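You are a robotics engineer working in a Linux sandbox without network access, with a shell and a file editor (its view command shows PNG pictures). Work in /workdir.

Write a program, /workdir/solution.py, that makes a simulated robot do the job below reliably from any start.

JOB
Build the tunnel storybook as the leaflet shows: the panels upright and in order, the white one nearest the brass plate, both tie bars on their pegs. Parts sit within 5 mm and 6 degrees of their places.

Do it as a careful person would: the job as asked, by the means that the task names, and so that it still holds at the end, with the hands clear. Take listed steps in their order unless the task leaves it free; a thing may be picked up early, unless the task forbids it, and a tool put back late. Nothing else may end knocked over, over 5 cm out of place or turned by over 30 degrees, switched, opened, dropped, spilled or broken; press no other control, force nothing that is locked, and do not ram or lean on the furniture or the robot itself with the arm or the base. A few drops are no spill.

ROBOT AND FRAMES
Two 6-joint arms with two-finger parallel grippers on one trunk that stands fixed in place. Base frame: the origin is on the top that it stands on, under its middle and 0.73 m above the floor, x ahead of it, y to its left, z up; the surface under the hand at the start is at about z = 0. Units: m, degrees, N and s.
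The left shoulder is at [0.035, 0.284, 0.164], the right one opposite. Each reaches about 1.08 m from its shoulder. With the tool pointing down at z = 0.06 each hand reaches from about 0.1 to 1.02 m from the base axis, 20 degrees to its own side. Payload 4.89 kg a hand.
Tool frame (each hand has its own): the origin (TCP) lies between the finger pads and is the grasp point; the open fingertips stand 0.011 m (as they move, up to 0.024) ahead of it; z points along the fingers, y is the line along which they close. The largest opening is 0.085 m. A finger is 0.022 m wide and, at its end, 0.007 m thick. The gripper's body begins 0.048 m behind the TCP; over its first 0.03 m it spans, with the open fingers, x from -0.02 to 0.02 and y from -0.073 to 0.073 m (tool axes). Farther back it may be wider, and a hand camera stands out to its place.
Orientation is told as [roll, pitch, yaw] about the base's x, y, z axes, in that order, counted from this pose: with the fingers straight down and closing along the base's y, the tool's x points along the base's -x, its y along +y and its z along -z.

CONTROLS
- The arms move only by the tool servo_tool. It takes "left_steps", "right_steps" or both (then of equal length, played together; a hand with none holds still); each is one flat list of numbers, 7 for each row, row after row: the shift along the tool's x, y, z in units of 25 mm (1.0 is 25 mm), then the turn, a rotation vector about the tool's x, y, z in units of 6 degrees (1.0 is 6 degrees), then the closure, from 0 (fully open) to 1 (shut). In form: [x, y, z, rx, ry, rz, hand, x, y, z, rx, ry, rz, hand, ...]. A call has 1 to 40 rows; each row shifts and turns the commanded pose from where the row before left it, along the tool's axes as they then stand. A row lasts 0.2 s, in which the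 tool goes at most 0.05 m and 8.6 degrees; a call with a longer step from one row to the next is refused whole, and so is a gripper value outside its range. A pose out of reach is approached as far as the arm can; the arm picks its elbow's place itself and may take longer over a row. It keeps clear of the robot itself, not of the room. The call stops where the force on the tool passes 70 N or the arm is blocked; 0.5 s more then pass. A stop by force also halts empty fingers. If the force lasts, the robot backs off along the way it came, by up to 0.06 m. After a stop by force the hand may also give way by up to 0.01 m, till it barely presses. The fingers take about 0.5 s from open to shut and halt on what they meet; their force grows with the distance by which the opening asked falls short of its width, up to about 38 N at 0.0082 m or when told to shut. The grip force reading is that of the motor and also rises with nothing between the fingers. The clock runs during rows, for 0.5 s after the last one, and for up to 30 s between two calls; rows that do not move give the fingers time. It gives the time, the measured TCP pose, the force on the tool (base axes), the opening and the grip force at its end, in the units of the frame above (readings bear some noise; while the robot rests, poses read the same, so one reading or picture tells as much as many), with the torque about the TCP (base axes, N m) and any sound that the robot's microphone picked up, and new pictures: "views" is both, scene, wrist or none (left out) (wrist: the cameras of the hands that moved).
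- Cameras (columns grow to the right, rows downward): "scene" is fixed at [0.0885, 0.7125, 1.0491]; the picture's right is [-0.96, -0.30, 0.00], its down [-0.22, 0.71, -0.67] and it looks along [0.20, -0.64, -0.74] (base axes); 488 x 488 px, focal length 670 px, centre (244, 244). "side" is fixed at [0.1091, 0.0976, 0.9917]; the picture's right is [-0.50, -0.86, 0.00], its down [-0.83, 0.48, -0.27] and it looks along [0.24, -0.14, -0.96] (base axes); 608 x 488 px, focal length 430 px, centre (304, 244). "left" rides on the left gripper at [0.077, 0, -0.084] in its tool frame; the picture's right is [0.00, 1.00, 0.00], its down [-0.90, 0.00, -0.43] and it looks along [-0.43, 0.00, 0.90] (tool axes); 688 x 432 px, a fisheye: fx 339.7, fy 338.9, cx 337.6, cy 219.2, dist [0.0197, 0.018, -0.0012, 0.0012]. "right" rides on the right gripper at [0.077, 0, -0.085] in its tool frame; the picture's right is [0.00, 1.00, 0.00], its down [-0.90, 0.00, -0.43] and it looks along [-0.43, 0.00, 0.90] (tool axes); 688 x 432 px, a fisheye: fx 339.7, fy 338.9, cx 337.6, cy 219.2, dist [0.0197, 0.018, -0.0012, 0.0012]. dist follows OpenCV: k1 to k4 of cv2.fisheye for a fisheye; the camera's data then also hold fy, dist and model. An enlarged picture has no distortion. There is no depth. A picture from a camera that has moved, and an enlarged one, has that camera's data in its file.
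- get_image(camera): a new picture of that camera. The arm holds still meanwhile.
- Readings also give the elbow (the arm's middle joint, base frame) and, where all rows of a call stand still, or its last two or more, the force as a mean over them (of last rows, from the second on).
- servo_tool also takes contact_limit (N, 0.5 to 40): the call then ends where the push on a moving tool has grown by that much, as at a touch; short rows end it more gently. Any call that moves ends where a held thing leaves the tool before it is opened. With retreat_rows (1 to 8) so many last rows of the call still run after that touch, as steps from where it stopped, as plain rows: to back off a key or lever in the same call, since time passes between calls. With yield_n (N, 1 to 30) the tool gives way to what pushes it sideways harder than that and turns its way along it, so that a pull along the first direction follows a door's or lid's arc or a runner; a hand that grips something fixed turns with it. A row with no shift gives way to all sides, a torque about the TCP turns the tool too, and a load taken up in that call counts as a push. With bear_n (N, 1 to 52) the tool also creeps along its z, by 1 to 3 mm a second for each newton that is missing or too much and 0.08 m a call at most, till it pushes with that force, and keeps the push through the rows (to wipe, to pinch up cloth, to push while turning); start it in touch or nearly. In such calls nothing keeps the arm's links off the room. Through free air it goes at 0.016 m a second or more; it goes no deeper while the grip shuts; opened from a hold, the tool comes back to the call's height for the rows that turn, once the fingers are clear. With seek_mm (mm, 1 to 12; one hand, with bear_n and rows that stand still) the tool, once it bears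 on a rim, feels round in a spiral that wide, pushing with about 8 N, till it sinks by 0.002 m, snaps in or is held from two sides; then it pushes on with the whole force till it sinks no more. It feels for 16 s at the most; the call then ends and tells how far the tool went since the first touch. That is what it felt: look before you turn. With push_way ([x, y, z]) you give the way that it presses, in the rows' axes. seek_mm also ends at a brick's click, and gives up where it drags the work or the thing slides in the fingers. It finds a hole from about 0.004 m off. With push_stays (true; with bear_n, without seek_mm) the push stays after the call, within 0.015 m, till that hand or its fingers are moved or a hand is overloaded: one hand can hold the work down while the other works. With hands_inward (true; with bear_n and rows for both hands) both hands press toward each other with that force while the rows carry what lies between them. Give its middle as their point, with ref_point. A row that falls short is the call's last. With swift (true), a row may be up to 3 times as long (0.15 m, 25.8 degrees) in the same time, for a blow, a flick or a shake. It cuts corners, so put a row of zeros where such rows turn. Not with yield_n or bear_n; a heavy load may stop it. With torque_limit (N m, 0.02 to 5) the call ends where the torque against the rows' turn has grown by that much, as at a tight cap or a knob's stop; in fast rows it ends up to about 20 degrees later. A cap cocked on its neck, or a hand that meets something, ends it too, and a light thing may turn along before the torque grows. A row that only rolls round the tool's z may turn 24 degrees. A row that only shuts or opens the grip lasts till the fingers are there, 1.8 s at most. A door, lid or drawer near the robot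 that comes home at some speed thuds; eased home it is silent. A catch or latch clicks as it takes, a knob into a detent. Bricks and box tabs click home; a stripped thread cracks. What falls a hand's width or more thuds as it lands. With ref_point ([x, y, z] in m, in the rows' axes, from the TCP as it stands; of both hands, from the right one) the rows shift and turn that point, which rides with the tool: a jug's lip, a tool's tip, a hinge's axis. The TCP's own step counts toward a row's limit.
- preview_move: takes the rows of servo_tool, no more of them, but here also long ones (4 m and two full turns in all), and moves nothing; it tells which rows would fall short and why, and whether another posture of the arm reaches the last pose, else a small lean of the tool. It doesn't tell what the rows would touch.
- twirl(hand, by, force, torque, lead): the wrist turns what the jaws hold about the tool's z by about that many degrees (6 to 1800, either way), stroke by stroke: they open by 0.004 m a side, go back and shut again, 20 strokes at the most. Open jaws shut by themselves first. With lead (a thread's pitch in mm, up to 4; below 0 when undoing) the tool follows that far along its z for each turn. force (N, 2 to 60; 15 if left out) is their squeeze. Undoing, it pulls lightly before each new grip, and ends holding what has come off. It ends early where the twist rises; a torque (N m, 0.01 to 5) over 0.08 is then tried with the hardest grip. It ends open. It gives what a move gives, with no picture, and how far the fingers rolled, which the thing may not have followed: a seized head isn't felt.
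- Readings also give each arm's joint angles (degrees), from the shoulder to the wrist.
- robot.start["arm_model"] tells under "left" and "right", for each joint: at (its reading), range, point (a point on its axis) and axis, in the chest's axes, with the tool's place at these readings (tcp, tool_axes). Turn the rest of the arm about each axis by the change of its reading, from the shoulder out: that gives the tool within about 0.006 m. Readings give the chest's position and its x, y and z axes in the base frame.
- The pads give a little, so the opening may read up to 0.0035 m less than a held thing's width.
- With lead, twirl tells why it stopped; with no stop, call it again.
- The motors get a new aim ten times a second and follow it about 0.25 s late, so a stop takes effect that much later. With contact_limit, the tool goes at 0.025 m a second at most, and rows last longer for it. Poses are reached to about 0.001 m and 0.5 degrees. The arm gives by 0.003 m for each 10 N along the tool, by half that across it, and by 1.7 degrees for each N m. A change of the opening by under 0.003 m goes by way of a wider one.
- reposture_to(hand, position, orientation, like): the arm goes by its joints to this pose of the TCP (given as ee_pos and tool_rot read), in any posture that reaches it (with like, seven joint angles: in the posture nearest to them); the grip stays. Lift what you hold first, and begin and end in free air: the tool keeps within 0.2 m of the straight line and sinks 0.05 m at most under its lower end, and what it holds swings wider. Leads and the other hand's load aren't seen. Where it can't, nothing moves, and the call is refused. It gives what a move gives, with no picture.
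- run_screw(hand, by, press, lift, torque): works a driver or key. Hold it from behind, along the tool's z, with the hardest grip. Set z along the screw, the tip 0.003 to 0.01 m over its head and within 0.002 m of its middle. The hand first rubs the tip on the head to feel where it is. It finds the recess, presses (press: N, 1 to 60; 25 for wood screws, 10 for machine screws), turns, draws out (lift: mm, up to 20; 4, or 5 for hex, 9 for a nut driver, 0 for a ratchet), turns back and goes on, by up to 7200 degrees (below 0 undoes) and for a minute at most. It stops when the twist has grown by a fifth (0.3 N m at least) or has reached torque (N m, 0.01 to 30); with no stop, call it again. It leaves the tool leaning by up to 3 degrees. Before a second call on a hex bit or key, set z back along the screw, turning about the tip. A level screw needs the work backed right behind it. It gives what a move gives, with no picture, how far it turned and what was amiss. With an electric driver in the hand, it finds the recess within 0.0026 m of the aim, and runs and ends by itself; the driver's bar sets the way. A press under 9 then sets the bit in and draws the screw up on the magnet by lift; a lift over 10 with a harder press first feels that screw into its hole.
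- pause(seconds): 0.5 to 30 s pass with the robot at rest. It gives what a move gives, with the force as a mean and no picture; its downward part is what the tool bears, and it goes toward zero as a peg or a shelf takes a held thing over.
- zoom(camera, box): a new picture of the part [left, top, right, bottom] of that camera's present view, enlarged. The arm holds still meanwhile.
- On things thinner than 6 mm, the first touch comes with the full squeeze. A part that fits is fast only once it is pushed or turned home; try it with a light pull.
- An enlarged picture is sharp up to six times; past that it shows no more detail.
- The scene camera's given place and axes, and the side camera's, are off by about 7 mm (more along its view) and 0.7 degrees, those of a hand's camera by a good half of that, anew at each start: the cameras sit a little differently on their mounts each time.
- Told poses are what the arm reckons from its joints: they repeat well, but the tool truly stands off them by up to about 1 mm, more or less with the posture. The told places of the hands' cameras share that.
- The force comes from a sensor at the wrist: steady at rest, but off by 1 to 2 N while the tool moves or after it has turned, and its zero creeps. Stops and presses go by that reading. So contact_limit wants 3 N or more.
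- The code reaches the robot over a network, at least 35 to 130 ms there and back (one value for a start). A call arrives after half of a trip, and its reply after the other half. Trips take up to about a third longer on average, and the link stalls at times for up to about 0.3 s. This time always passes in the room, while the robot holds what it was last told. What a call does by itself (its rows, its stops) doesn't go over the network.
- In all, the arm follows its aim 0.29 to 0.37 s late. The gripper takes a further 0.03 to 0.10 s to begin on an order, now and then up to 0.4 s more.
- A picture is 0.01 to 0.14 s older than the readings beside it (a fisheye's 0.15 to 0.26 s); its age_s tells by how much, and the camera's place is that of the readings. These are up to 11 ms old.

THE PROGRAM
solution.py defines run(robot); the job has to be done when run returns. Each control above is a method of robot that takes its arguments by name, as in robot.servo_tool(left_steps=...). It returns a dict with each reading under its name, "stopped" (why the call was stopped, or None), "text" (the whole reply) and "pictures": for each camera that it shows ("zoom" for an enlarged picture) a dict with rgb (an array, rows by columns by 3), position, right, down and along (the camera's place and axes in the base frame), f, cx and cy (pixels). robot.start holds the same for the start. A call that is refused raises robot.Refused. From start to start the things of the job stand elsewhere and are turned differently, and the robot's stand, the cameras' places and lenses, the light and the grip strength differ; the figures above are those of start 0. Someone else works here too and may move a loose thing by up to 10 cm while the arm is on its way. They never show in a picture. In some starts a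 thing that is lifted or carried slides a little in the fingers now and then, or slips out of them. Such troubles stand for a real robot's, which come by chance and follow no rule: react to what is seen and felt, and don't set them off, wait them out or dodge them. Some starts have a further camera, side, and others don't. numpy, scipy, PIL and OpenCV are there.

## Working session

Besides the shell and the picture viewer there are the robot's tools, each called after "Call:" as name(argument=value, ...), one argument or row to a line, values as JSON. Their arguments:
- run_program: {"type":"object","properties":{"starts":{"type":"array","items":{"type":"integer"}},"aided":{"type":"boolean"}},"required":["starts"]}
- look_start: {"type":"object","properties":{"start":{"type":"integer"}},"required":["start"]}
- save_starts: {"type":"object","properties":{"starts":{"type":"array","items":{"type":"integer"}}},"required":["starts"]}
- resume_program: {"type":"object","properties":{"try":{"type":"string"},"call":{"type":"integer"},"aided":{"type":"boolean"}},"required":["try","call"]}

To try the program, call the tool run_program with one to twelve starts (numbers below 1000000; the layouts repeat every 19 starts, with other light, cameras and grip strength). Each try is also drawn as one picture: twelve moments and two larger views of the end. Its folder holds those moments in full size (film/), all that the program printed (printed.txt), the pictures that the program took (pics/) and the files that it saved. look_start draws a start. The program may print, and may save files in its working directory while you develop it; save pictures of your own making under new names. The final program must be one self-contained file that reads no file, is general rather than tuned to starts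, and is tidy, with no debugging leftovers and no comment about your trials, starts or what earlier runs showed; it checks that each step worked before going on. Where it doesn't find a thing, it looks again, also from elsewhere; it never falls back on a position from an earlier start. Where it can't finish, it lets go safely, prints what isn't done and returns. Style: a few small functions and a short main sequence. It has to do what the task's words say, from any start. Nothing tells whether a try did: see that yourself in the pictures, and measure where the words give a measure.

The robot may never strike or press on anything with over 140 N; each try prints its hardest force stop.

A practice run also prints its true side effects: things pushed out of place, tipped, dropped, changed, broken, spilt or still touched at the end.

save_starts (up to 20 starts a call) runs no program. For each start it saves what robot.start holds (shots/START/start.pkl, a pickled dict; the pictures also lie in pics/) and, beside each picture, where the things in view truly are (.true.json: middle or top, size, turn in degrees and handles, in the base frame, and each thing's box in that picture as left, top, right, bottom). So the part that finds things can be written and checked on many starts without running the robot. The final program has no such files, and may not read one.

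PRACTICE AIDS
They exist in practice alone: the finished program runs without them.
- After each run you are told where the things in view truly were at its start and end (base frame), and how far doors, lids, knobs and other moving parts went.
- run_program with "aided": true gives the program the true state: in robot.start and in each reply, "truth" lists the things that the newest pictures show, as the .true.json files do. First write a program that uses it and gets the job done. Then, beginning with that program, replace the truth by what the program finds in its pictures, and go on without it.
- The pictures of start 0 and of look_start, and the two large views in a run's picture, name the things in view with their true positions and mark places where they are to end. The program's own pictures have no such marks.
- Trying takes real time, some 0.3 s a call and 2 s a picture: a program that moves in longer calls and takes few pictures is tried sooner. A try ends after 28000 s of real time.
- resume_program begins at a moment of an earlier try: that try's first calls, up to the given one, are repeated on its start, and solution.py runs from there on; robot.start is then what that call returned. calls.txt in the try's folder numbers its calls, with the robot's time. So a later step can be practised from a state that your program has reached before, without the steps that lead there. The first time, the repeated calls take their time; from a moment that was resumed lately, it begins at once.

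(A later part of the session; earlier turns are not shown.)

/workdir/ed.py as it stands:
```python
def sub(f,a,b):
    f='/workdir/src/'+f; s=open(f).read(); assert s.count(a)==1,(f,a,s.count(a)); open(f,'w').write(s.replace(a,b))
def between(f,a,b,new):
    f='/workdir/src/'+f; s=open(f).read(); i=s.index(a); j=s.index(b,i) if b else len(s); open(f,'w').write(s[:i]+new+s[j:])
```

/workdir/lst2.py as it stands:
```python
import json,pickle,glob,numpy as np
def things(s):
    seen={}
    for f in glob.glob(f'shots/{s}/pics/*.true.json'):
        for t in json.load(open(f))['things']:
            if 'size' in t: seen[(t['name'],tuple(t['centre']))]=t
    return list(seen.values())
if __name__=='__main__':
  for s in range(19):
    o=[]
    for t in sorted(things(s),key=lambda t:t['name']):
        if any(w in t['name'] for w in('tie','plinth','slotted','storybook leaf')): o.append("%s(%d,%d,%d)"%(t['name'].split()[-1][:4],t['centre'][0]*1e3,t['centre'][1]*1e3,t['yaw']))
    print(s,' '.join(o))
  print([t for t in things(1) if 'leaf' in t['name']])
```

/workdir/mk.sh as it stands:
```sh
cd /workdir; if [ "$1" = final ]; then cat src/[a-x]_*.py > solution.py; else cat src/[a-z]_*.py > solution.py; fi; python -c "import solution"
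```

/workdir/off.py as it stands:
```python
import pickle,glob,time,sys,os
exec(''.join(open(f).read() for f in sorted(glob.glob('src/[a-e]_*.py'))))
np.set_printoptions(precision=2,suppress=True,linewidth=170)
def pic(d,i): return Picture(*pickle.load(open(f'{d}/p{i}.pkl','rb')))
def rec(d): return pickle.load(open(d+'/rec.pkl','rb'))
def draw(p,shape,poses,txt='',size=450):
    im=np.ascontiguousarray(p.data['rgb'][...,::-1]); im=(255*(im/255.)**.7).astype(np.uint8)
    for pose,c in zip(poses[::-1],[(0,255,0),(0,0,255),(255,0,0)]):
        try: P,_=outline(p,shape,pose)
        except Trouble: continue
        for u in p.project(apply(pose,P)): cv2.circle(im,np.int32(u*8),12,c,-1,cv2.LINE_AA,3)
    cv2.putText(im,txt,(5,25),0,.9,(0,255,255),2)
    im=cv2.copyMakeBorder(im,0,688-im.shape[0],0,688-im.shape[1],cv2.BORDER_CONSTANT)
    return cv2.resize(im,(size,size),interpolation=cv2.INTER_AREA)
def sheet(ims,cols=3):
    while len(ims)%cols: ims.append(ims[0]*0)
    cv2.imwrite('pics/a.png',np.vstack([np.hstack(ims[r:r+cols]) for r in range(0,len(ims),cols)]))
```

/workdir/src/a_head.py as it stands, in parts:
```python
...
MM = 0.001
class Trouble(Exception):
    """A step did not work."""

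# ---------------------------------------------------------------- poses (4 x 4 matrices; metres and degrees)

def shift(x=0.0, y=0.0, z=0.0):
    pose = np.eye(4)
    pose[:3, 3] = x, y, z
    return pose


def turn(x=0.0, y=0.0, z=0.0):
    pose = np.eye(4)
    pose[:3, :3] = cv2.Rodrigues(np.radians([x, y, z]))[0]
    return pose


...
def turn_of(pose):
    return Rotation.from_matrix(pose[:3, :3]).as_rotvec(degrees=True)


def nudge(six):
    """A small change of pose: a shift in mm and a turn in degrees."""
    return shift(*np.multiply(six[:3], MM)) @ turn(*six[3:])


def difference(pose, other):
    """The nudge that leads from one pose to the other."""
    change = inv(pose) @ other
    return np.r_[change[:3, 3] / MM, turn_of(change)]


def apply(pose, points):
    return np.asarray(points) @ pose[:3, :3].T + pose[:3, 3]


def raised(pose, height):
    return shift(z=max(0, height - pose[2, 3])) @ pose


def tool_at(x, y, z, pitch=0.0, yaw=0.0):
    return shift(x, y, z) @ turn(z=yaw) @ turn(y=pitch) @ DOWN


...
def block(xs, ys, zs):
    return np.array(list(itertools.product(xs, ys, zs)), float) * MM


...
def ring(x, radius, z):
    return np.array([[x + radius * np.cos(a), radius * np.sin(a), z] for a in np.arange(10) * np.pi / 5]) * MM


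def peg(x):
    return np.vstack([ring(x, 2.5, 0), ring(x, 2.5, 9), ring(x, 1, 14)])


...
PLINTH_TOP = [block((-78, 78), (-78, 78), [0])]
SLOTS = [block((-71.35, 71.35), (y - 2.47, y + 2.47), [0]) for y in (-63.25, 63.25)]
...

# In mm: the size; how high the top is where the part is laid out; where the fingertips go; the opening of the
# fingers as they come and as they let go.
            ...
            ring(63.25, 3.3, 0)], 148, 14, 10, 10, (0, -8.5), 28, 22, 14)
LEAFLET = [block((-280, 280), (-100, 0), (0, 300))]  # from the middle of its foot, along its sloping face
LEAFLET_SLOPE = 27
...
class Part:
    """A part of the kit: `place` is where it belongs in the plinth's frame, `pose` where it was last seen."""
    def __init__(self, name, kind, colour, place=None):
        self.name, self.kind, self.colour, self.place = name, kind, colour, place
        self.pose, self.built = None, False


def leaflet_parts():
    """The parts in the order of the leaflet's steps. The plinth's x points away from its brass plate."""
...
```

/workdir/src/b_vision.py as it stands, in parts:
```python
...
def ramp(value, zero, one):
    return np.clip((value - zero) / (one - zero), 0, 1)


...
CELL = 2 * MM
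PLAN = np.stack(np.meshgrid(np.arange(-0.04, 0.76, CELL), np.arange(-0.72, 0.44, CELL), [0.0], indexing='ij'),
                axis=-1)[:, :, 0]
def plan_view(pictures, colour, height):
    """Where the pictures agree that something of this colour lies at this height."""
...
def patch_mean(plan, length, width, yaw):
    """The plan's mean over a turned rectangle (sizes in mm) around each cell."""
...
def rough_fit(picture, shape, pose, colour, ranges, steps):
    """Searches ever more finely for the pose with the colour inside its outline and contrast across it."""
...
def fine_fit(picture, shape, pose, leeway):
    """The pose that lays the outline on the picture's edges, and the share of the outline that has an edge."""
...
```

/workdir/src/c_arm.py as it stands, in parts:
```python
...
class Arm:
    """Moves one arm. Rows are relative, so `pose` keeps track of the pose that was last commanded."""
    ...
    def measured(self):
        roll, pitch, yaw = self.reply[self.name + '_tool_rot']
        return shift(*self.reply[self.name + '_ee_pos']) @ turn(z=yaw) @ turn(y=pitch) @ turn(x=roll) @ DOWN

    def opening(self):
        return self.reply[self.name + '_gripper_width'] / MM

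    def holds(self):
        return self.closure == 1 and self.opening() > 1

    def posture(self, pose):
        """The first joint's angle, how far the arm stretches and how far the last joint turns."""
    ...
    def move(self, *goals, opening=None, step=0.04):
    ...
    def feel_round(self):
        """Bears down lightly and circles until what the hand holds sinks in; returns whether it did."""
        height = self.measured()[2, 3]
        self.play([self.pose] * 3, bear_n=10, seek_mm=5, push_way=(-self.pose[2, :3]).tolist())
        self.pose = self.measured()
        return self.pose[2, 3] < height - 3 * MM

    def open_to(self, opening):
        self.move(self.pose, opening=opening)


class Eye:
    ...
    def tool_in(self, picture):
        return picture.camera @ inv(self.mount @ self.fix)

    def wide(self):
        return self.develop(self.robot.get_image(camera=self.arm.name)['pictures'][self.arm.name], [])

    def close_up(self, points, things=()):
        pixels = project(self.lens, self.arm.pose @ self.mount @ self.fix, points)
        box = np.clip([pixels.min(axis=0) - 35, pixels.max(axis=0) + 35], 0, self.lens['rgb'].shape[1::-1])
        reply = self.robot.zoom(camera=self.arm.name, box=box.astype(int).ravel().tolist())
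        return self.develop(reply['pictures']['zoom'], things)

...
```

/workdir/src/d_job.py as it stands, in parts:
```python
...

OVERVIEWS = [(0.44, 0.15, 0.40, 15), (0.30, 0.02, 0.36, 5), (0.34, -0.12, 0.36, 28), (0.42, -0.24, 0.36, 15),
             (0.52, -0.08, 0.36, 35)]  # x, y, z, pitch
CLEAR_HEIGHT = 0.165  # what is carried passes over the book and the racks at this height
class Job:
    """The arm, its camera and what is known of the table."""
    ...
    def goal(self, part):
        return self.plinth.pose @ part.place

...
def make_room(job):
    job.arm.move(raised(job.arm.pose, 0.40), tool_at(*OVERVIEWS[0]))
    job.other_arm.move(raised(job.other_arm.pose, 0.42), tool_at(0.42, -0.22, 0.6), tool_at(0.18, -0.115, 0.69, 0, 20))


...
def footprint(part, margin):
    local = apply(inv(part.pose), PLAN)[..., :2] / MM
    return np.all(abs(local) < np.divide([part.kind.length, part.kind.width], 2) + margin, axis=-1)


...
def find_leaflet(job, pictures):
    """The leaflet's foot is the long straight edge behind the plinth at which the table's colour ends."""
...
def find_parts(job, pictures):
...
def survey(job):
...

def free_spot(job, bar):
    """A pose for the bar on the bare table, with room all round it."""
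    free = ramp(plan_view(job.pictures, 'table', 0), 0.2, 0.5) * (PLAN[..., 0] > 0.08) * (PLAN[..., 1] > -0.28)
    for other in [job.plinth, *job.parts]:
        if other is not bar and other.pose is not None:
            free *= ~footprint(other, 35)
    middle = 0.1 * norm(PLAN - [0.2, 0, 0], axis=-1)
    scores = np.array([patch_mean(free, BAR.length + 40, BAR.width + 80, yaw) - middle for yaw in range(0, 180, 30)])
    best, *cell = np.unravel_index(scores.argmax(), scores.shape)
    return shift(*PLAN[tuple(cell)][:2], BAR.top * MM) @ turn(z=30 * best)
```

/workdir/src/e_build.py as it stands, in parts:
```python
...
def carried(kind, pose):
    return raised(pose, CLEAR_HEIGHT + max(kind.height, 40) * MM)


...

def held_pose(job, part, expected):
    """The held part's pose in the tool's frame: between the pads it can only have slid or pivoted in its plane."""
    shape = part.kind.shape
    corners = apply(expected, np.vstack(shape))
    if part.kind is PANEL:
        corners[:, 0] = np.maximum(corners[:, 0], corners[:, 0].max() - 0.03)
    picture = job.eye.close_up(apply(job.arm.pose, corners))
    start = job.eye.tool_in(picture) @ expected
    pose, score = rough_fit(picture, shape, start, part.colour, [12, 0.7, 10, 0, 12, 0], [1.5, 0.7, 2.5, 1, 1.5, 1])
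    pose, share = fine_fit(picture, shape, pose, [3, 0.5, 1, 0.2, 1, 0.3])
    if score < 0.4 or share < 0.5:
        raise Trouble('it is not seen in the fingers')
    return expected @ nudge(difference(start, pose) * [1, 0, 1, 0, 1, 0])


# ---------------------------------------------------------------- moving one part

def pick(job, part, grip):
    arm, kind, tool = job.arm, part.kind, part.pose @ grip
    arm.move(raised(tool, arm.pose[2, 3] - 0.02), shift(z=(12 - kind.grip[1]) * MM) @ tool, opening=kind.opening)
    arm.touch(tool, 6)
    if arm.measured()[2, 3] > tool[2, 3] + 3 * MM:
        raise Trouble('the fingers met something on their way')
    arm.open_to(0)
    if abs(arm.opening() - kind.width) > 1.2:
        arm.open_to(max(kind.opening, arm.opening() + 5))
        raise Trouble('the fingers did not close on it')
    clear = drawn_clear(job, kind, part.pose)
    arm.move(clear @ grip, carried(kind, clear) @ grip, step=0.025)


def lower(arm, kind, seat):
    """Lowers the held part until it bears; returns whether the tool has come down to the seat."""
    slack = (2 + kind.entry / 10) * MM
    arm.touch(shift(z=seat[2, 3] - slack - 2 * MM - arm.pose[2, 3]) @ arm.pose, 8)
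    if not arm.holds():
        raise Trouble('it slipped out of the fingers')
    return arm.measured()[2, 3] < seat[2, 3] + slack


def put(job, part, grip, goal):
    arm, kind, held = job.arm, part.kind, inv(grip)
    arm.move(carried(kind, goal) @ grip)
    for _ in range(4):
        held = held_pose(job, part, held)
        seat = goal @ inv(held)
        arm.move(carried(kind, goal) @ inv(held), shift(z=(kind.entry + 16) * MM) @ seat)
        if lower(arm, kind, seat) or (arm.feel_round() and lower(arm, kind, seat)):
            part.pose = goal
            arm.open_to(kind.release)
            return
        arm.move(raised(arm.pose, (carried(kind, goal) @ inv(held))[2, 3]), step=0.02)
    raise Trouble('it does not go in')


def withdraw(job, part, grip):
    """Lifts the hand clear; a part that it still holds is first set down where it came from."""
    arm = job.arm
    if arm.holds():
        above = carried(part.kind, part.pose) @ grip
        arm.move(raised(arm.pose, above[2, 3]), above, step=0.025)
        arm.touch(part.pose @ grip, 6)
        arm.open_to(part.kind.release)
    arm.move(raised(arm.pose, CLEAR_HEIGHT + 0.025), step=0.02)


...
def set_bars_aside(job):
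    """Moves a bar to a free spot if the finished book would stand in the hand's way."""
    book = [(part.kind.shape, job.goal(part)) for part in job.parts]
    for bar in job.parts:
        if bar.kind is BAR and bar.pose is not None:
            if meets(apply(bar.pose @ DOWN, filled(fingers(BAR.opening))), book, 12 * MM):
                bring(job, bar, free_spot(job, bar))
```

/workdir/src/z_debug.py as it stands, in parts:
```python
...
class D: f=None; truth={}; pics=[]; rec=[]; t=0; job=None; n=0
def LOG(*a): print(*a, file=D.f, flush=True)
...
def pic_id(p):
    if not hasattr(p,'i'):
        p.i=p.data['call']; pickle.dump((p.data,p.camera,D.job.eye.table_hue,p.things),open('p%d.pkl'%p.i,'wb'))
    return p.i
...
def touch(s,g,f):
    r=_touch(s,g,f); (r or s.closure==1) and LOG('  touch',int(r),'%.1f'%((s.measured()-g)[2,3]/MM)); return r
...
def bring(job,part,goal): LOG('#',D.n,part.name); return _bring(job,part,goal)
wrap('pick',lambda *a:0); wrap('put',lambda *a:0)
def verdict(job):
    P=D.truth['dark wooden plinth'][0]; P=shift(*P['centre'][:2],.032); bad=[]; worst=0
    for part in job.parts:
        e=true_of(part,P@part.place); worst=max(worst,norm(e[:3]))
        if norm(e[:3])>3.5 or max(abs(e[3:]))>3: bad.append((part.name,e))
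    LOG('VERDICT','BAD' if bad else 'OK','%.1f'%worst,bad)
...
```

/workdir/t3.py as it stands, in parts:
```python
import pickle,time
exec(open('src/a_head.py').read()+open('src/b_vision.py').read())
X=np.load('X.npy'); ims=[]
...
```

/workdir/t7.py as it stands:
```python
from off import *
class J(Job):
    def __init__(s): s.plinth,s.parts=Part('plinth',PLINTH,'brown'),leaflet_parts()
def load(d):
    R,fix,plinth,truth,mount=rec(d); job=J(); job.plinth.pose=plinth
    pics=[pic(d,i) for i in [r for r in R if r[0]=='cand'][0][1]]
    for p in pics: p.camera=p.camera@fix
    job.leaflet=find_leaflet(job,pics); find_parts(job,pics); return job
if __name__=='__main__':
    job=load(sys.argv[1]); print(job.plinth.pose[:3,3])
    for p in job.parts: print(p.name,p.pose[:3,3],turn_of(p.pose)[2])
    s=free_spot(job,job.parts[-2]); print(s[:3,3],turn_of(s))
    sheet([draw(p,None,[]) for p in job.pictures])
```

View /workdir/pics/a.png

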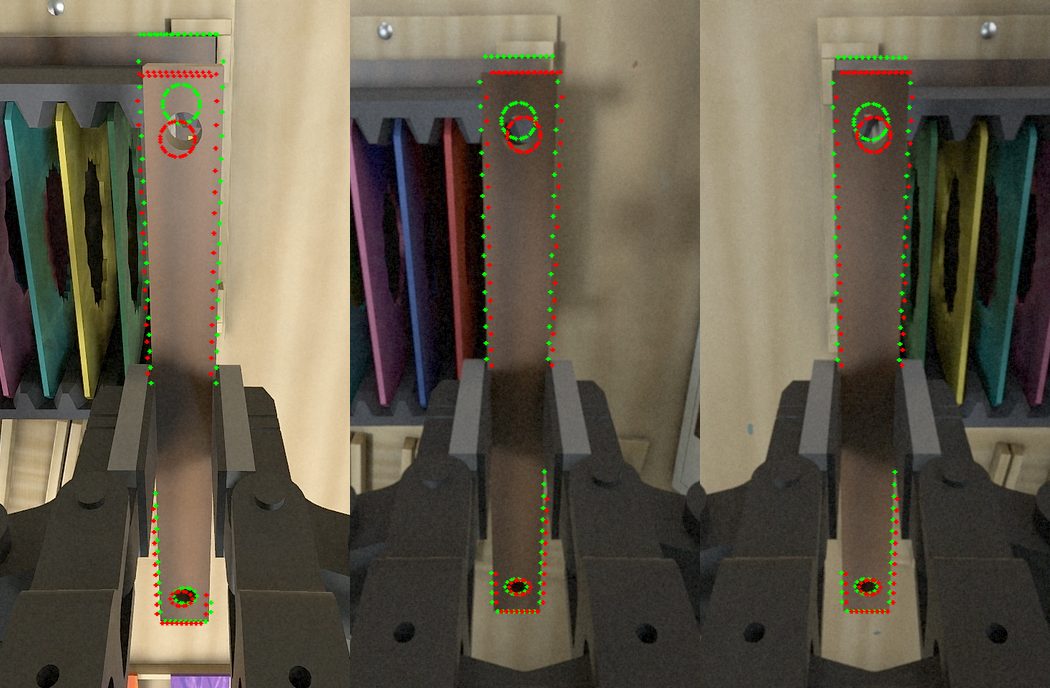

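```bash
cd /workdir && cat > e1.py <<'E'
from ed import *
between('a_head.py',"# In mm: the size;","LEAFLET = [",'''# In mm: the size; how high the top is where the part is laid out; where the fingertips go (y, z); the opening of the
# fingers as they come and as they let go; how far the part goes in; how much higher the hand may stop with it home.
Kind = namedtuple('Kind', 'shape length width height top grip opening release entry slack', defaults=[None] * 5)
PLINTH = Kind(PLINTH_TOP + SLOTS, 156, 156, 26, top=32)
SIDE = Kind([block((-71, 71), (-2.4, 2.4), (-112, 0)), block((-69.5, 69.5), (-1.4, 1.4), (-114, -112)),
             *map(pleat, (-67, *range(-51, 52, 17), 67)), peg(-65), peg(65)],
            142, 14, 114, top=119, grip=(4.6, -26), opening=38, release=26, entry=20, slack=4)
PANEL = Kind([np.vstack([block((-55.5, 55.5), (-1.15, 1.15), (-92, 0)), block((-59.3, 59.3), (-1.15, 1.15), (-87, -5))]),
              block((-55.5, 55.5), (-1.15, 1.15), [0])],
             118, 2.3, 92, top=97, grip=(0, -22), opening=22, release=6, entry=94, slack=26)
BAR = Kind([block((-74, 74), (-7, 7), (-10, 0)), block((-74, 74), (-7, 7), [0]),
            ring(-63.25, 3.3, 0), ring(63.25, 3.3, 0)],
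           148, 14, 10, top=10, grip=(0, -8.5), opening=28, release=22, entry=14, slack=3.5)
''')
between('d_job.py',"def free_spot",None,'''def free_spot(job, bar):
    """A pose for the bar on the bare table, with room all round it."""
    free = ramp(plan_view(job.pictures, 'table', 0), 0.2, 0.5)
    for arm, distance in ((job.arm, 0.26), (job.other_arm, 0.12)):
        free *= norm(PLAN[..., :2] - arm.root[:2], axis=-1) > distance
    for other in [job.plinth, *job.parts]:
        if other is not bar and other.pose is not None:
            free *= ~footprint(other, 5 if other.kind is BAR else 35)
    room = np.array([2 * patch_mean(free, BAR.length + 12, BAR.width + 44, yaw)
                     + patch_mean(free, BAR.length + 40, BAR.width + 80, yaw) for yaw in range(0, 180, 15)])
    best, *cell = np.unravel_index(np.argmax(room - 0.1 * norm(PLAN - [0.2, 0, 0], axis=-1)), room.shape)
    return shift(*PLAN[tuple(cell)][:2], BAR.top * MM) @ turn(z=15 * best)
''')
sub('d_job.py',"leaflet_parts()\n","leaflet_parts()\n        self.leaflet, self.pictures = None, []\n")
sub('a_head.py',"self.pose, self.built = None, False","self.pose, self.guesses, self.built = None, [], False")
between('e_build.py',"def held_pose","# ------",'''def held_pose(job, part, expected):
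    """The held part's pose in the tool's frame, for it may have slid between the pads."""
    kind = part.kind
    if kind is PANEL:  # seen edge-on it cannot be measured, but its grooves guide it
        return expected
    job.arm.move(job.arm.pose @ expected @ shift(x=np.copysign(0.03, expected[0, 0])) @ inv(expected))
    picture = job.eye.close_up(apply(job.arm.pose @ expected, np.vstack(kind.shape)))
    start = job.eye.tool_in(picture) @ expected
    pose, score = rough_fit(picture, kind.shape, start, part.colour,
                            [6, 1.5, -kind.grip[1], 0, 0, 0], [1.5, 0.75, 2, 1, 1, 1])
    pose, share = fine_fit(picture, kind.shape, pose, [2, 0.5, 2, 0.2, 0.2, 0.3])
    if score < 0.4 or share < 0.5:
        raise Trouble('it does not sit squarely in the fingers')
    return expected @ nudge(difference(start, pose) * [1, 0, 1, 0, 0, 0])


''')
sub('e_build.py',"shift(z=(12 - kind.grip[1]) * MM) @ tool, opening","raised(tool, CLEAR_HEIGHT), opening")
between('e_build.py',"def lower","def withdraw",'''def lower(arm, kind, seat):
    """Lowers the held part until it bears; returns whether the tool has come down to the seat."""
    if not arm.touch(shift(z=seat[2, 3] - 10 * MM - arm.pose[2, 3]) @ arm.pose, 7):
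        raise Trouble('nothing bears it at its place')
    if not arm.holds():
        raise Trouble('it slipped out of the fingers')
    return arm.measured()[2, 3] < seat[2, 3] + kind.slack * MM


def put(job, part, grip, goal):
    arm, kind, above = job.arm, part.kind, carried(part.kind, goal)
    for _ in range(1 if kind is PANEL else 3):
        arm.move(above @ grip)
        held = held_pose(job, part, inv(grip))
        seat = goal @ inv(held)
        arm.move(above @ inv(held), shift(z=(kind.entry + 22) * MM) @ seat)
        if lower(arm, kind, seat) or (kind is not PANEL and arm.feel_round() and lower(arm, kind, seat)):
            part.pose = goal
            arm.open_to(kind.release)
            return
        arm.move(raised(arm.pose, (above @ grip)[2, 3]), step=0.02)
    raise Trouble('it does not go in')


''')
sub('z_debug.py',"def verdict(job):\n","def verdict(job):\n    if not D.truth: return\n")
E
python e1.py && sh mk.sh && for d in runs/013* runs/015* runs/011*; do python t7.py $d 2>&1| tail -3 | tr '\n' ' '; echo; done
```

```text
    s=free_spot(job,job.parts[-2]); print(s[:3,3],turn_of(s))   File "<string>", line 596, in free_spot AttributeError: 'J' object has no attribute 'arm' 
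    s=free_spot(job,job.parts[-2]); print(s[:3,3],turn_of(s))   File "<string>", line 596, in free_spot AttributeError: 'J' object has no attribute 'arm' 
    s=free_spot(job,job.parts[-2]); print(s[:3,3],turn_of(s))   File "<string>", line 596, in free_spot AttributeError: 'J' object has no attribute 'arm' 
    s=free_spot(job,job.parts[-2]); print(s[:3,3],turn_of(s))   File "<string>", line 596, in free_spot AttributeError: 'J' object has no attribute 'arm' 
    s=free_spot(job,job.parts[-2]); print(s[:3,3],turn_of(s))   File "<string>", line 596, in free_spot AttributeError: 'J' object has no attribute 'arm' 
    s=free_spot(job,job.parts[-2]); print(s[:3,3],turn_of(s))   File "<string>", line 596, in free_spot AttributeError: 'J' object has no attribute 'arm' 
    s=free_spot(job,job.parts[-2]); print(s[:3,3],turn_of(s))   File "<string>", line 596, in free_spot AttributeError: 'J' object has no attribute 'arm' 
    s=free_spot(job,job.parts[-2]); print(s[:3,3],turn_of(s))   File "<string>", line 596, in free_spot AttributeError: 'J' object has no attribute 'arm' 
    s=free_spot(job,job.parts[-2]); print(s[:3,3],turn_of(s))   File "<string>", line 596, in free_spot AttributeError: 'J' object has no attribute 'arm' 
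    s=free_spot(job,job.parts[-2]); print(s[:3,3],turn_of(s))   File "<string>", line 596, in free_spot AttributeError: 'J' object has no attribute 'arm' 
    s=free_spot(job,job.parts[-2]); print(s[:3,3],turn_of(s))   File "<string>", line 596, in free_spot AttributeError: 'J' object has no attribute 'arm' 
    s=free_spot(job,job.parts[-2]); print(s[:3,3],turn_of(s))   File "<string>", line 596, in free_spot AttributeError: 'J' object has no attribute 'arm' 
```

```bash
cd /workdir && cat > t7.py <<'E'
from off import *
class A: pass
class J(Job):
    def __init__(s,n):
        s.plinth,s.parts=Part('plinth',PLINTH,'brown'),leaflet_parts()
        st=pickle.load(open(f'shots/{n}/start.pkl','rb')); s.arm,s.other_arm=A(),A()
        for a,k in((s.arm,'left'),(s.other_arm,'right')): a.root=np.add(st['arm_model'][k]['point'][0],st['chest position'])
def load(d):
    R,fix,plinth,truth,mount=rec(d); job=J(int(d.split('start')[1])%19); job.plinth.pose=plinth
    pics=[pic(d,i) for i in [r for r in R if r[0]=='cand'][0][1]]
    for p in pics: p.camera=p.camera@fix
    job.leaflet=find_leaflet(job,pics); find_parts(job,pics); return job
if __name__=='__main__':
    ims=[]
    for d in sys.argv[1:]:
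        job=load(d); s=free_spot(job,max(job.parts[-2:],key=lambda p:p.pose[0,3])); print(d,job.arm.root,len(job.pictures),s[:2,3],turn_of(s)[2])
        im=cv2.cvtColor(np.uint8(255*np.clip(plan_view(job.pictures,'table',0),0,1)),8)
        for kind,pose,c in [(p.kind,p.pose,(0,0,255)) for p in [job.plinth,*job.parts]]+[(BAR,s,(0,200,0))]:
            q=(apply(pose,block((-kind.length/2,kind.length/2),(-kind.width/2,kind.width/2),[0]))[[0,1,3,2],:2]-PLAN[0,0,:2])/CELL
            cv2.polylines(im,[np.int32(q[:,::-1])],True,c,2)
        ims.append(cv2.resize(im,None,fx=.7,fy=.7))
    sheet(ims,2)
E
python t7.py runs/015*
```

```text
runs/015_start0 [0.06 0.42 0.16] 3 [ 0.18 -0.01] 89.99999999999999
runs/015_start17 [0.06 0.42 0.16] 3 [ 0.13 -0.06] 0.0
runs/015_start4 [0.06 0.42 0.16] 3 [0.2 0. ] 105.00000000000001
runs/015_start6 [0.06 0.42 0.16] 3 [0.14 0.04] 119.99999999999999
```

View /workdir/pics/a.png

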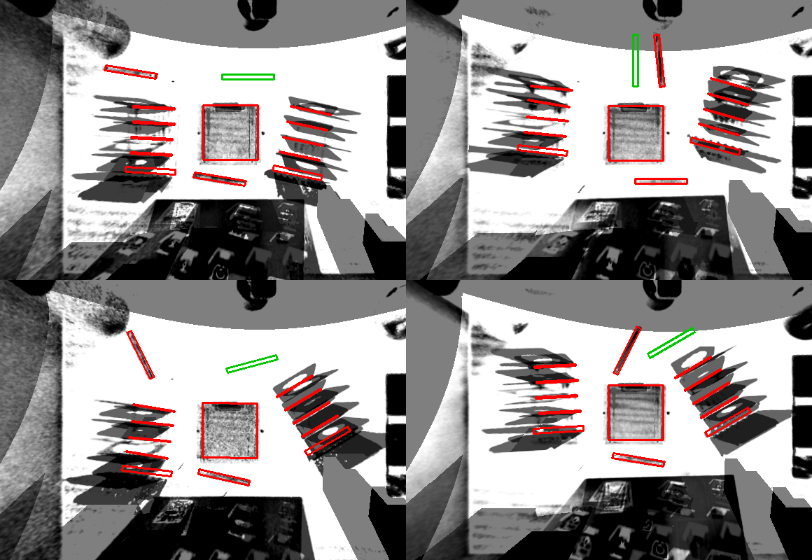

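```bash
cd /workdir && python - <<'E'
from off import *
class A: root=np.array([.06,.42,.16])
for v in OVERVIEWS+[(0.36,-0.22,0.32,10),(0.33,-0.25,0.30,10),(0.25,-0.25,0.32,10),(0.22,-0.22,0.34,10),(0.5,-0.08,0.32,15),(0.5,-0.12,0.32,5),(0.5,-0.16,0.30,0),(0.27,0.05,0.36,25)]:
    print(v,np.array(Arm.posture(A,tool_at(*v))).round(3)*[1,1000,1])
E
python lst2.py | cut -c1-200 | head -20
```

```text
(0.44, 0.15, 0.4, 15) [-16.41 642.    15.87]
(0.3, 0.02, 0.36, 5) [-40.58 574.    40.47]
(0.34, -0.12, 0.36, 28) [-42.34 720.    38.82]
(0.42, -0.24, 0.36, 15) [-47.52 811.    46.53]
(0.52, -0.08, 0.36, 35) [-29.97 818.    25.29]
(0.36, -0.22, 0.32, 10) [-51.24 738.    50.81]
(0.33, -0.25, 0.3, 10) [-54.58 738.    54.17]
(0.25, -0.25, 0.32, 10) [-60.01 722.    59.62]
(0.22, -0.22, 0.34, 10) [-60.96 703.    60.59]
(0.5, -0.08, 0.32, 15) [-33.95 729.    33.04]
(0.5, -0.12, 0.32, 5) [-38.63 723.    38.52]
(0.5, -0.16, 0.3, 0) [-42.21 724.    42.21]
(0.27, 0.05, 0.36, 25) [-33.77 588.    31.22]
0 bar(167,-347,80) bar(473,-94,80) rack(373,147,-103) rack(365,-289,-94) leaf(624,-62,-90)
1 bar(180,-67,81) bar(528,-55,-93) plin(390,-62,-90) leaf(671,-31,-89)
2 bar(96,-151,-2) bar(419,-152,-72) rack(320,-414,-73) rack(244,44,-93) leaf(572,-192,-92)
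3 bar(212,-79,-179) bar(534,-178,-92) rack(428,137,-97) leaf(674,-112,-90)
4 bar(175,-317,-154) bar(524,-79,-103) plin(390,-62,-90) rack(424,-295,-97) leaf(672,-67,-90)
5 bar(134,-261,61) bar(143,-25,98) rack(357,-273,-76) leaf(608,-98,-88)
6 bar(162,-86,151) bar(475,-56,-98) plin(340,-62,-90) leaf(617,8,-89)
7 bar(193,-43,-90) bar(483,-103,-102) plin(340,-62,-90) rack(298,-300,-64) leaf(617,-106,-90)
8 bar(203,-65,-102) bar(515,-41,90) plin(390,-62,-90) leaf(663,-75,-86)
9 bar(147,-146,5) bar(479,-90,70) leaf(624,-62,-90)
10 bar(201,93,103) bar(547,-188,-91) rack(437,134,-95) leaf(674,-112,-90)
11 bar(197,-175,168) bar(513,-157,-93) rack(423,95,-99) leaf(662,-157,-91)
12 bar(172,-94,-98) bar(483,-68,-76) leaf(624,-62,-90)
13 bar(137,-147,-113) bar(533,-93,-95) rack(426,-320,-92) leaf(669,-139,-88)
14 bar(228,-22,-87) bar(522,-129,-87) rack(381,106,-100) leaf(654,-120,-89)
15 bar(95,51,71) bar(474,-87,-96) leaf(607,-95,-89)
16 bar(191,-19,-124) bar(145,-186,175) plin(340,-62,-90) rack(349,-328,-104) leaf(605,-140,-93)
17 bar(135,6,-176) bar(479,8,-89) leaf(617,-18,-89)
18 bar(114,-102,61) bar(516,-120,-89) plin(390,-112,-90) rack(387,-346,-99) rack(314,76,-88) leaf(657,-34,-86)
[{'name': 'storybook leaflet', 'centre': [0.671, -0.031, 0.133], 'size': [0.42, 0.193, 0.265], 'yaw': -89.0, 'tilt': 0, 'foot_top_z': [0.0, 0.265], 'box': [-64, 83, 234, 393]}]
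```

```bash
cd /workdir && cat > e1.py <<'E'
from ed import *
sub('d_job.py',"(0.42, -0.24, 0.36, 15),\n             (0.52, -0.08, 0.36, 35)]","(0.30, -0.25, 0.32, 10),\n             (0.48, -0.12, 0.33, 15)]")
E
python e1.py; cat > src/f_main.py <<'E'


# ---------------------------------------------------------------- the job

def let_go(arm):
    """Sets down whatever the hand still holds and lifts the hand clear."""
    if arm.holds():
        arm.touch(shift(z=-arm.pose[2, 3]) @ arm.pose, 5)
        arm.open_to(arm.opening() + 6)
    arm.move(raised(arm.pose, 0.32))


def run(robot):
    job = Job(robot)
    try:
        try:
            make_room(job)
            survey(job)
            set_bars_aside(job)
            for part in job.parts:
                bring(job, part, job.goal(part))
                part.built = True
        finally:
            let_go(job.arm)
    except (Trouble, robot.Refused) as trouble:
        print('Stopped:', trouble)
    missing = [part.name for part in job.parts if not part.built]
    print('Not in place: ' + ', '.join(missing) if missing else 'The storybook is built.')
E
cat > src/y_test.py <<'E'
_run0=run
def run(robot):
    _run0(robot)
    if not all(p.built for p in D.job.parts): LOG('TROUBLE',pic_id(D.job.eye.wide()))
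    verdict(D.job)
E
sh mk.sh
```

```text
(no output)
```

Call:
run_program(
  starts=[6,17,1,7,9,10],
  aided=true,
)

```text
start 6: the program ran to its end; ended at 456 s after 255 calls; force stops 0; side effects: none; picture: runs/016_start6/film.png
truly, at the start (base frame, m): black pleated side middle [0.368, 0.201, 0.069], turned -150.0 degrees; black pleated side middle [0.389, -0.282, 0.069], turned -176.0 degrees; white painted panel middle [0.294, -0.288, 0.051], turned -86.0 degrees; green painted panel middle [0.207, 0.109, 0.051], turned -60.0 degrees; yellow painted panel middle [0.205, -0.294, 0.051], turned -86.0 degrees; teal painted panel middle [0.324, 0.176, 0.051], turned -60.0 degrees; pink painted panel middle [0.339, -0.285, 0.051], turned -86.0 degrees; blue painted panel middle [0.246, 0.131, 0.051], turned -60.0 degrees; red painted panel middle [0.249, -0.291, 0.051], turned -86.0 degrees; orange painted panel middle [0.285, 0.154, 0.051], turned -60.0 degrees; dark tie bar middle [0.162, -0.086, 0.005], turned 151.0 degrees; dark tie bar middle [0.475, -0.056, 0.005], turned -98.0 degrees; storybook leaflet middle [0.617, 0.008, 0.133], turned -89.0 degrees; dark wooden plinth middle [0.34, -0.062, 0.019], turned -90.0 degrees; brown front cover middle [0.49, 0.442, 0.014], turned -90.0 degrees; orange page flap middle [0.405, 0.42, 0.012], turned to -0.0 degrees (shut 180.0, open 0.0)
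truly, at the end (base frame, m): black pleated side middle [0.34, -0.121, 0.076], turned 90.0 degrees; black pleated side middle [0.34, -0.005, 0.076], turned -90.0 degrees; white painted panel middle [0.281, -0.063, 0.078], turned -90.0 degrees; green painted panel middle [0.298, -0.063, 0.078], turned -90.0 degrees; yellow painted panel middle [0.315, -0.063, 0.078], turned -90.0 degrees; teal painted panel middle [0.332, -0.063, 0.078], turned -90.0 degrees; pink painted panel middle [0.349, -0.063, 0.078], turned -90.0 degrees; blue painted panel middle [0.366, -0.063, 0.078], turned -90.0 degrees; red painted panel middle [0.383, -0.063, 0.078], turned -90.0 degrees; orange painted panel middle [0.4, -0.063, 0.078], turned -90.0 degrees; dark tie bar middle [0.275, -0.063, 0.131], turned 90.0 degrees; dark tie bar middle [0.404, -0.064, 0.131], turned -90.0 degrees; dark wooden plinth middle [0.341, -0.063, 0.019], turned -90.0 degrees; slotted rack middle [0.305, -0.287, 0.01], turned -86.0 degrees; slotted rack middle [0.293, 0.158, 0.01], turned -60.0 degrees; storybook leaflet middle [0.617, 0.008, 0.133], turned -89.0 degrees
truly, parts that move: orange page flap turns from 180 (shut) to 0 (open) degrees: -0 at the start, -0 to -0 on the way, -0 at the end; purple page flap turns from 180 (shut) to 0 (open) degrees: -0 at the start, -0 to -0 on the way, -0 at the end
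The storybook is built.

start 17: the program ran to its end; ended at 482 s after 262 calls; force stops 0; side effects: none; picture: runs/016_start17/film.png
truly, at the start (base frame, m): black pleated side middle [0.379, 0.166, 0.069], turned 165.0 degrees; black pleated side middle [0.394, -0.328, 0.069], turned 173.0 degrees; white painted panel middle [0.3, -0.317, 0.051], turned -97.0 degrees; green painted panel middle [0.201, 0.213, 0.051], turned -105.0 degrees; yellow painted panel middle [0.211, -0.305, 0.051], turned -97.0 degrees; teal painted panel middle [0.331, 0.178, 0.051], turned -105.0 degrees; pink painted panel middle [0.345, -0.322, 0.051], turned -97.0 degrees; blue painted panel middle [0.244, 0.201, 0.051], turned -105.0 degrees; red painted panel middle [0.256, -0.311, 0.051], turned -97.0 degrees; orange painted panel middle [0.288, 0.19, 0.051], turned -105.0 degrees; dark tie bar middle [0.135, 0.006, 0.005], turned -176.0 degrees; dark tie bar middle [0.479, 0.008, 0.005], turned -89.0 degrees; storybook leaflet middle [0.617, -0.018, 0.133], turned -89.0 degrees; brown front cover middle [0.49, 0.442, 0.014], turned -90.0 degrees; orange page flap middle [0.405, 0.42, 0.012], turned to -0.0 degrees (shut 180.0, open 0.0); binding leaflet middle [0.624, 0.713, 0.133], turned -90.0 degrees
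truly, at the end (base frame, m): black pleated side middle [0.34, -0.121, 0.076], turned 90.0 degrees; black pleated side middle [0.34, -0.004, 0.076], turned -90.0 degrees; white painted panel middle [0.281, -0.063, 0.078], turned -90.0 degrees; green painted panel middle [0.298, -0.063, 0.078], turned -90.0 degrees; yellow painted panel middle [0.315, -0.063, 0.078], turned -90.0 degrees; teal painted panel middle [0.332, -0.063, 0.078], turned -90.0 degrees; pink painted panel middle [0.349, -0.063, 0.078], turned -90.0 degrees; blue painted panel middle [0.366, -0.063, 0.078], turned -90.0 degrees; red painted panel middle [0.383, -0.062, 0.078], turned -90.0 degrees; orange painted panel middle [0.4, -0.062, 0.078], turned -90.0 degrees; dark tie bar middle [0.275, -0.062, 0.131], turned -90.0 degrees; dark tie bar middle [0.404, -0.063, 0.131], turned -90.0 degrees; dark wooden plinth middle [0.341, -0.063, 0.019], turned -90.0 degrees; slotted rack middle [0.299, 0.187, 0.01], turned -105.0 degrees; storybook leaflet middle [0.617, -0.018, 0.133], turned -89.0 degrees; slotted rack middle [0.314, -0.318, 0.01], turned -97.0 degrees
truly, parts that move: orange page flap turns from 180 (shut) to 0 (open) degrees: -0 at the start, -0 to -0 on the way, -0 at the end; purple page flap turns from 180 (shut) to 0 (open) degrees: -0 at the start, -0 to -0 on the way, -0 at the end
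teal panel: stopped in row 8 (left hand): the held thing left the tool; the commanded pose is now the measured one
The storybook is built.

start 1: the program ran to its end; ended at 469 s after 253 calls; force stops 0; side effects: none; picture: runs/016_start1/film.png
truly, at the start (base frame, m): black pleated side middle [0.501, 0.162, 0.069], turned -175.0 degrees; black pleated side middle [0.457, -0.307, 0.069], turned -176.0 degrees; white painted panel middle [0.362, -0.314, 0.051], turned -86.0 degrees; green painted panel middle [0.317, 0.146, 0.051], turned -85.0 degrees; yellow painted panel middle [0.272, -0.321, 0.051], turned -86.0 degrees; teal painted panel middle [0.452, 0.158, 0.051], turned -85.0 degrees; pink painted panel middle [0.407, -0.311, 0.051], turned -86.0 degrees; blue painted panel middle [0.362, 0.15, 0.051], turned -85.0 degrees; red painted panel middle [0.317, -0.317, 0.051], turned -86.0 degrees; orange painted panel middle [0.407, 0.154, 0.051], turned -85.0 degrees; dark tie bar middle [0.18, -0.067, 0.005], turned 81.0 degrees; dark tie bar middle [0.528, -0.055, 0.005], turned -93.0 degrees; storybook leaflet middle [0.671, -0.031, 0.133], turned -89.0 degrees; brown front cover middle [0.54, 0.442, 0.014], turned -90.0 degrees; orange page flap middle [0.455, 0.42, 0.012], turned to -0.0 degrees (shut 180.0, open 0.0); dark wooden plinth middle [0.39, -0.062, 0.019], turned -90.0 degrees
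truly, at the end (base frame, m): black pleated side middle [0.391, -0.121, 0.076], turned 90.0 degrees; black pleated side middle [0.391, -0.004, 0.076], turned -90.0 degrees; white painted panel middle [0.332, -0.063, 0.078], turned -90.0 degrees; green painted panel middle [0.348, -0.063, 0.078], turned -90.0 degrees; yellow painted panel middle [0.365, -0.063, 0.078], turned -90.0 degrees; teal painted panel middle [0.383, -0.063, 0.078], turned -90.0 degrees; pink painted panel middle [0.4, -0.063, 0.078], turned -90.0 degrees; blue painted panel middle [0.417, -0.063, 0.078], turned -90.0 degrees; red painted panel middle [0.434, -0.063, 0.078], turned -90.0 degrees; orange painted panel middle [0.45, -0.063, 0.078], turned -90.0 degrees; dark tie bar middle [0.456, -0.063, 0.131], turned 90.0 degrees; dark tie bar middle [0.326, -0.063, 0.131], turned -90.0 degrees; dark wooden plinth middle [0.391, -0.063, 0.019], turned -90.0 degrees; slotted rack middle [0.38, -0.313, 0.01], turned -86.0 degrees; slotted rack middle [0.424, 0.155, 0.01], turned -86.0 degrees; storybook leaflet middle [0.671, -0.031, 0.133], turned -89.0 degrees
truly, parts that move: orange page flap turns from 180 (shut) to 0 (open) degrees: -0 at the start, -0 to -0 on the way, -0 at the end; purple page flap turns from 180 (shut) to 0 (open) degrees: -0 at the start, -0 to -0 on the way, -0 at the end
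The storybook is built.

start 7: the program ran to its end; ended at 521 s after 282 calls; force stops 0; side effects: none; picture: runs/016_start7/film.png
truly, at the start (base frame, m): black pleated side middle [0.449, 0.186, 0.069], turned -169.0 degrees; black pleated side middle [0.376, -0.261, 0.069], turned -154.0 degrees; white painted panel middle [0.291, -0.303, 0.051], turned -64.0 degrees; green painted panel middle [0.267, 0.152, 0.051], turned -79.0 degrees; yellow painted panel middle [0.21, -0.343, 0.051], turned -64.0 degrees; teal painted panel middle [0.4, 0.177, 0.051], turned -79.0 degrees; pink painted panel middle [0.331, -0.283, 0.051], turned -64.0 degrees; blue painted panel middle [0.311, 0.16, 0.051], turned -79.0 degrees; red painted panel middle [0.25, -0.323, 0.051], turned -64.0 degrees; orange painted panel middle [0.356, 0.168, 0.051], turned -79.0 degrees; dark tie bar middle [0.193, -0.043, 0.005], turned -90.0 degrees; dark tie bar middle [0.483, -0.103, 0.005], turned -102.0 degrees; storybook leaflet middle [0.617, -0.106, 0.133], turned -90.0 degrees; dark wooden plinth middle [0.34, -0.062, 0.019], turned -90.0 degrees; brown front cover middle [0.49, 0.442, 0.014], turned -90.0 degrees; slotted rack middle [0.298, -0.3, 0.01], turned -64.0 degrees
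truly, at the end (base frame, m): black pleated side middle [0.34, -0.122, 0.076], turned 90.0 degrees; black pleated side middle [0.339, -0.004, 0.076], turned -90.0 degrees; white painted panel middle [0.28, -0.064, 0.078], turned -90.0 degrees; green painted panel middle [0.297, -0.064, 0.078], turned -90.0 degrees; yellow painted panel middle [0.314, -0.064, 0.078], turned -90.0 degrees; teal painted panel middle [0.331, -0.064, 0.078], turned -90.0 degrees; pink painted panel middle [0.348, -0.064, 0.078], turned -90.0 degrees; blue painted panel middle [0.365, -0.064, 0.078], turned -90.0 degrees; red painted panel middle [0.382, -0.064, 0.078], turned -90.0 degrees; orange painted panel middle [0.399, -0.064, 0.078], turned -90.0 degrees; dark tie bar middle [0.404, -0.062, 0.131], turned -89.0 degrees; dark tie bar middle [0.274, -0.064, 0.131], turned -90.0 degrees; dark wooden plinth middle [0.34, -0.063, 0.019], turned -90.0 degrees; slotted rack middle [0.3, -0.298, 0.01], turned -64.0 degrees; storybook leaflet middle [0.617, -0.106, 0.133], turned -90.0 degrees; slotted rack middle [0.363, 0.17, 0.01], turned -79.0 degrees
truly, parts that move: purple page flap turns from 180 (shut) to 0 (open) degrees: -0 at the start, -0 to -0 on the way, -0 at the end; orange page flap turns from 180 (shut) to 0 (open) degrees: -0 at the start, -0 to -0 on the way, -0 at the end
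pink panel: stopped in row 9 (left hand): the held thing left the tool; the commanded pose is now the measured one
The storybook is built.

start 9: the program ran to its end; ended at 474 s after 269 calls; force stops 0; side effects: none; picture: runs/016_start9/film.png
truly, at the start (base frame, m): black pleated side middle [0.412, 0.134, 0.069], turned 168.0 degrees; black pleated side middle [0.359, -0.31, 0.069], turned 172.0 degrees; white painted panel middle [0.265, -0.297, 0.051], turned -98.0 degrees; green painted panel middle [0.231, 0.173, 0.051], turned -102.0 degrees; yellow painted panel middle [0.176, -0.284, 0.051], turned -98.0 degrees; teal painted panel middle [0.363, 0.144, 0.051], turned -102.0 degrees; pink painted panel middle [0.31, -0.303, 0.051], turned -98.0 degrees; blue painted panel middle [0.275, 0.163, 0.051], turned -102.0 degrees; red painted panel middle [0.221, -0.29, 0.051], turned -98.0 degrees; orange painted panel middle [0.319, 0.154, 0.051], turned -102.0 degrees; dark tie bar middle [0.147, -0.146, 0.005], turned 5.0 degrees; dark tie bar middle [0.479, -0.09, 0.005], turned 70.0 degrees; storybook leaflet middle [0.624, -0.062, 0.133], turned -90.0 degrees; brown front cover middle [0.49, 0.442, 0.014], turned -90.0 degrees; orange page flap middle [0.405, 0.42, 0.012], turned to -0.0 degrees (shut 180.0, open 0.0); binding leaflet middle [0.624, 0.713, 0.133], turned -90.0 degrees
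truly, at the end (base frame, m): black pleated side middle [0.341, -0.121, 0.076], turned 90.0 degrees; black pleated side middle [0.341, -0.004, 0.076], turned -90.0 degrees; white painted panel middle [0.281, -0.062, 0.078], turned -90.0 degrees; green painted panel middle [0.299, -0.063, 0.078], turned -90.0 degrees; yellow painted panel middle [0.316, -0.063, 0.078], turned -90.0 degrees; teal painted panel middle [0.332, -0.063, 0.078], turned -90.0 degrees; pink painted panel middle [0.35, -0.063, 0.078], turned -90.0 degrees; blue painted panel middle [0.366, -0.063, 0.078], turned -89.0 degrees; red painted panel middle [0.383, -0.062, 0.078], turned -90.0 degrees; orange painted panel middle [0.4, -0.063, 0.078], turned -90.0 degrees; dark tie bar middle [0.147, -0.146, 0.005], turned 5.0 degrees; dark tie bar middle [0.137, 0.028, 0.005], turned 96.0 degrees; dark wooden plinth middle [0.341, -0.063, 0.019], turned -90.0 degrees; storybook leaflet middle [0.624, -0.062, 0.133], turned -90.0 degrees; slotted rack middle [0.327, 0.152, 0.01], turned -102.0 degrees; slotted rack middle [0.274, -0.298, 0.01], turned -98.0 degrees
truly, parts that move: orange page flap turns from 180 (shut) to 0 (open) degrees: -0 at the start, -0 to -0 on the way, -0 at the end; purple page flap turns from 180 (shut) to 0 (open) degrees: -0 at the start, -0 to -0 on the way, -0 at the end
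back tie bar: the fingers did not close on it
back tie bar: the fingers did not close on it
back tie bar: the fingers did not close on it
back tie bar: the fingers did not close on it
back tie bar: the fingers did not close on it
Stopped: five tries did not bring it to its place
Not in place: back tie bar, front tie bar

start 10: the program ran to its end; ended at 417 s after 235 calls; force stops 0; side effects: none; picture: runs/016_start10/film.png
truly, at the start (base frame, m): black pleated side middle [0.523, 0.126, 0.069], turned 175.0 degrees; black pleated side middle [0.451, -0.355, 0.069], turned 164.0 degrees; white painted panel middle [0.36, -0.329, 0.051], turned -106.0 degrees; green painted panel middle [0.339, 0.142, 0.051], turned -95.0 degrees; yellow painted panel middle [0.273, -0.305, 0.051], turned -106.0 degrees; teal painted panel middle [0.474, 0.131, 0.051], turned -95.0 degrees; pink painted panel middle [0.403, -0.341, 0.051], turned -106.0 degrees; blue painted panel middle [0.384, 0.138, 0.051], turned -95.0 degrees; red painted panel middle [0.316, -0.317, 0.051], turned -106.0 degrees; orange painted panel middle [0.429, 0.135, 0.051], turned -95.0 degrees; dark tie bar middle [0.201, 0.093, 0.005], turned 103.0 degrees; dark tie bar middle [0.547, -0.188, 0.005], turned -91.0 degrees; storybook leaflet middle [0.674, -0.112, 0.133], turned -90.0 degrees; brown front cover middle [0.54, 0.392, 0.014], turned -90.0 degrees; orange page flap middle [0.455, 0.37, 0.012], turned to -0.0 degrees (shut 180.0, open 0.0); slotted rack middle [0.437, 0.134, 0.01], turned -95.0 degrees
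truly, at the end (base frame, m): black pleated side middle [0.39, -0.171, 0.076], turned 90.0 degrees; black pleated side middle [0.391, -0.054, 0.076], turned -90.0 degrees; white painted panel middle [0.331, -0.113, 0.078], turned -90.0 degrees; green painted panel middle [0.349, -0.113, 0.078], turned -91.0 degrees; yellow painted panel middle [0.366, -0.113, 0.078], turned -91.0 degrees; teal painted panel middle [0.383, -0.113, 0.078], turned -91.0 degrees; pink painted panel middle [0.399, -0.112, 0.078], turned -90.0 degrees; blue painted panel middle [0.416, -0.112, 0.078], turned -90.0 degrees; red painted panel middle [0.433, -0.112, 0.078], turned -90.0 degrees; orange painted panel middle [0.45, -0.112, 0.078], turned -90.0 degrees; dark tie bar middle [0.454, -0.113, 0.131], turned 89.0 degrees; dark tie bar middle [0.326, -0.113, 0.131], turned -91.0 degrees; dark wooden plinth middle [0.391, -0.112, 0.019], turned -90.0 degrees; slotted rack middle [0.367, -0.331, 0.01], turned -106.0 degrees; slotted rack middle [0.437, 0.134, 0.01], turned -95.0 degrees; storybook leaflet middle [0.674, -0.112, 0.133], turned -90.0 degrees
truly, parts that move: orange page flap turns from 180 (shut) to 0 (open) degrees: -0 at the start, -0 to -0 on the way, -0 at the end; purple page flap turns from 180 (shut) to 0 (open) degrees: -0 at the start, -0 to -0 on the way, -0 at the end
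The storybook is built.
```

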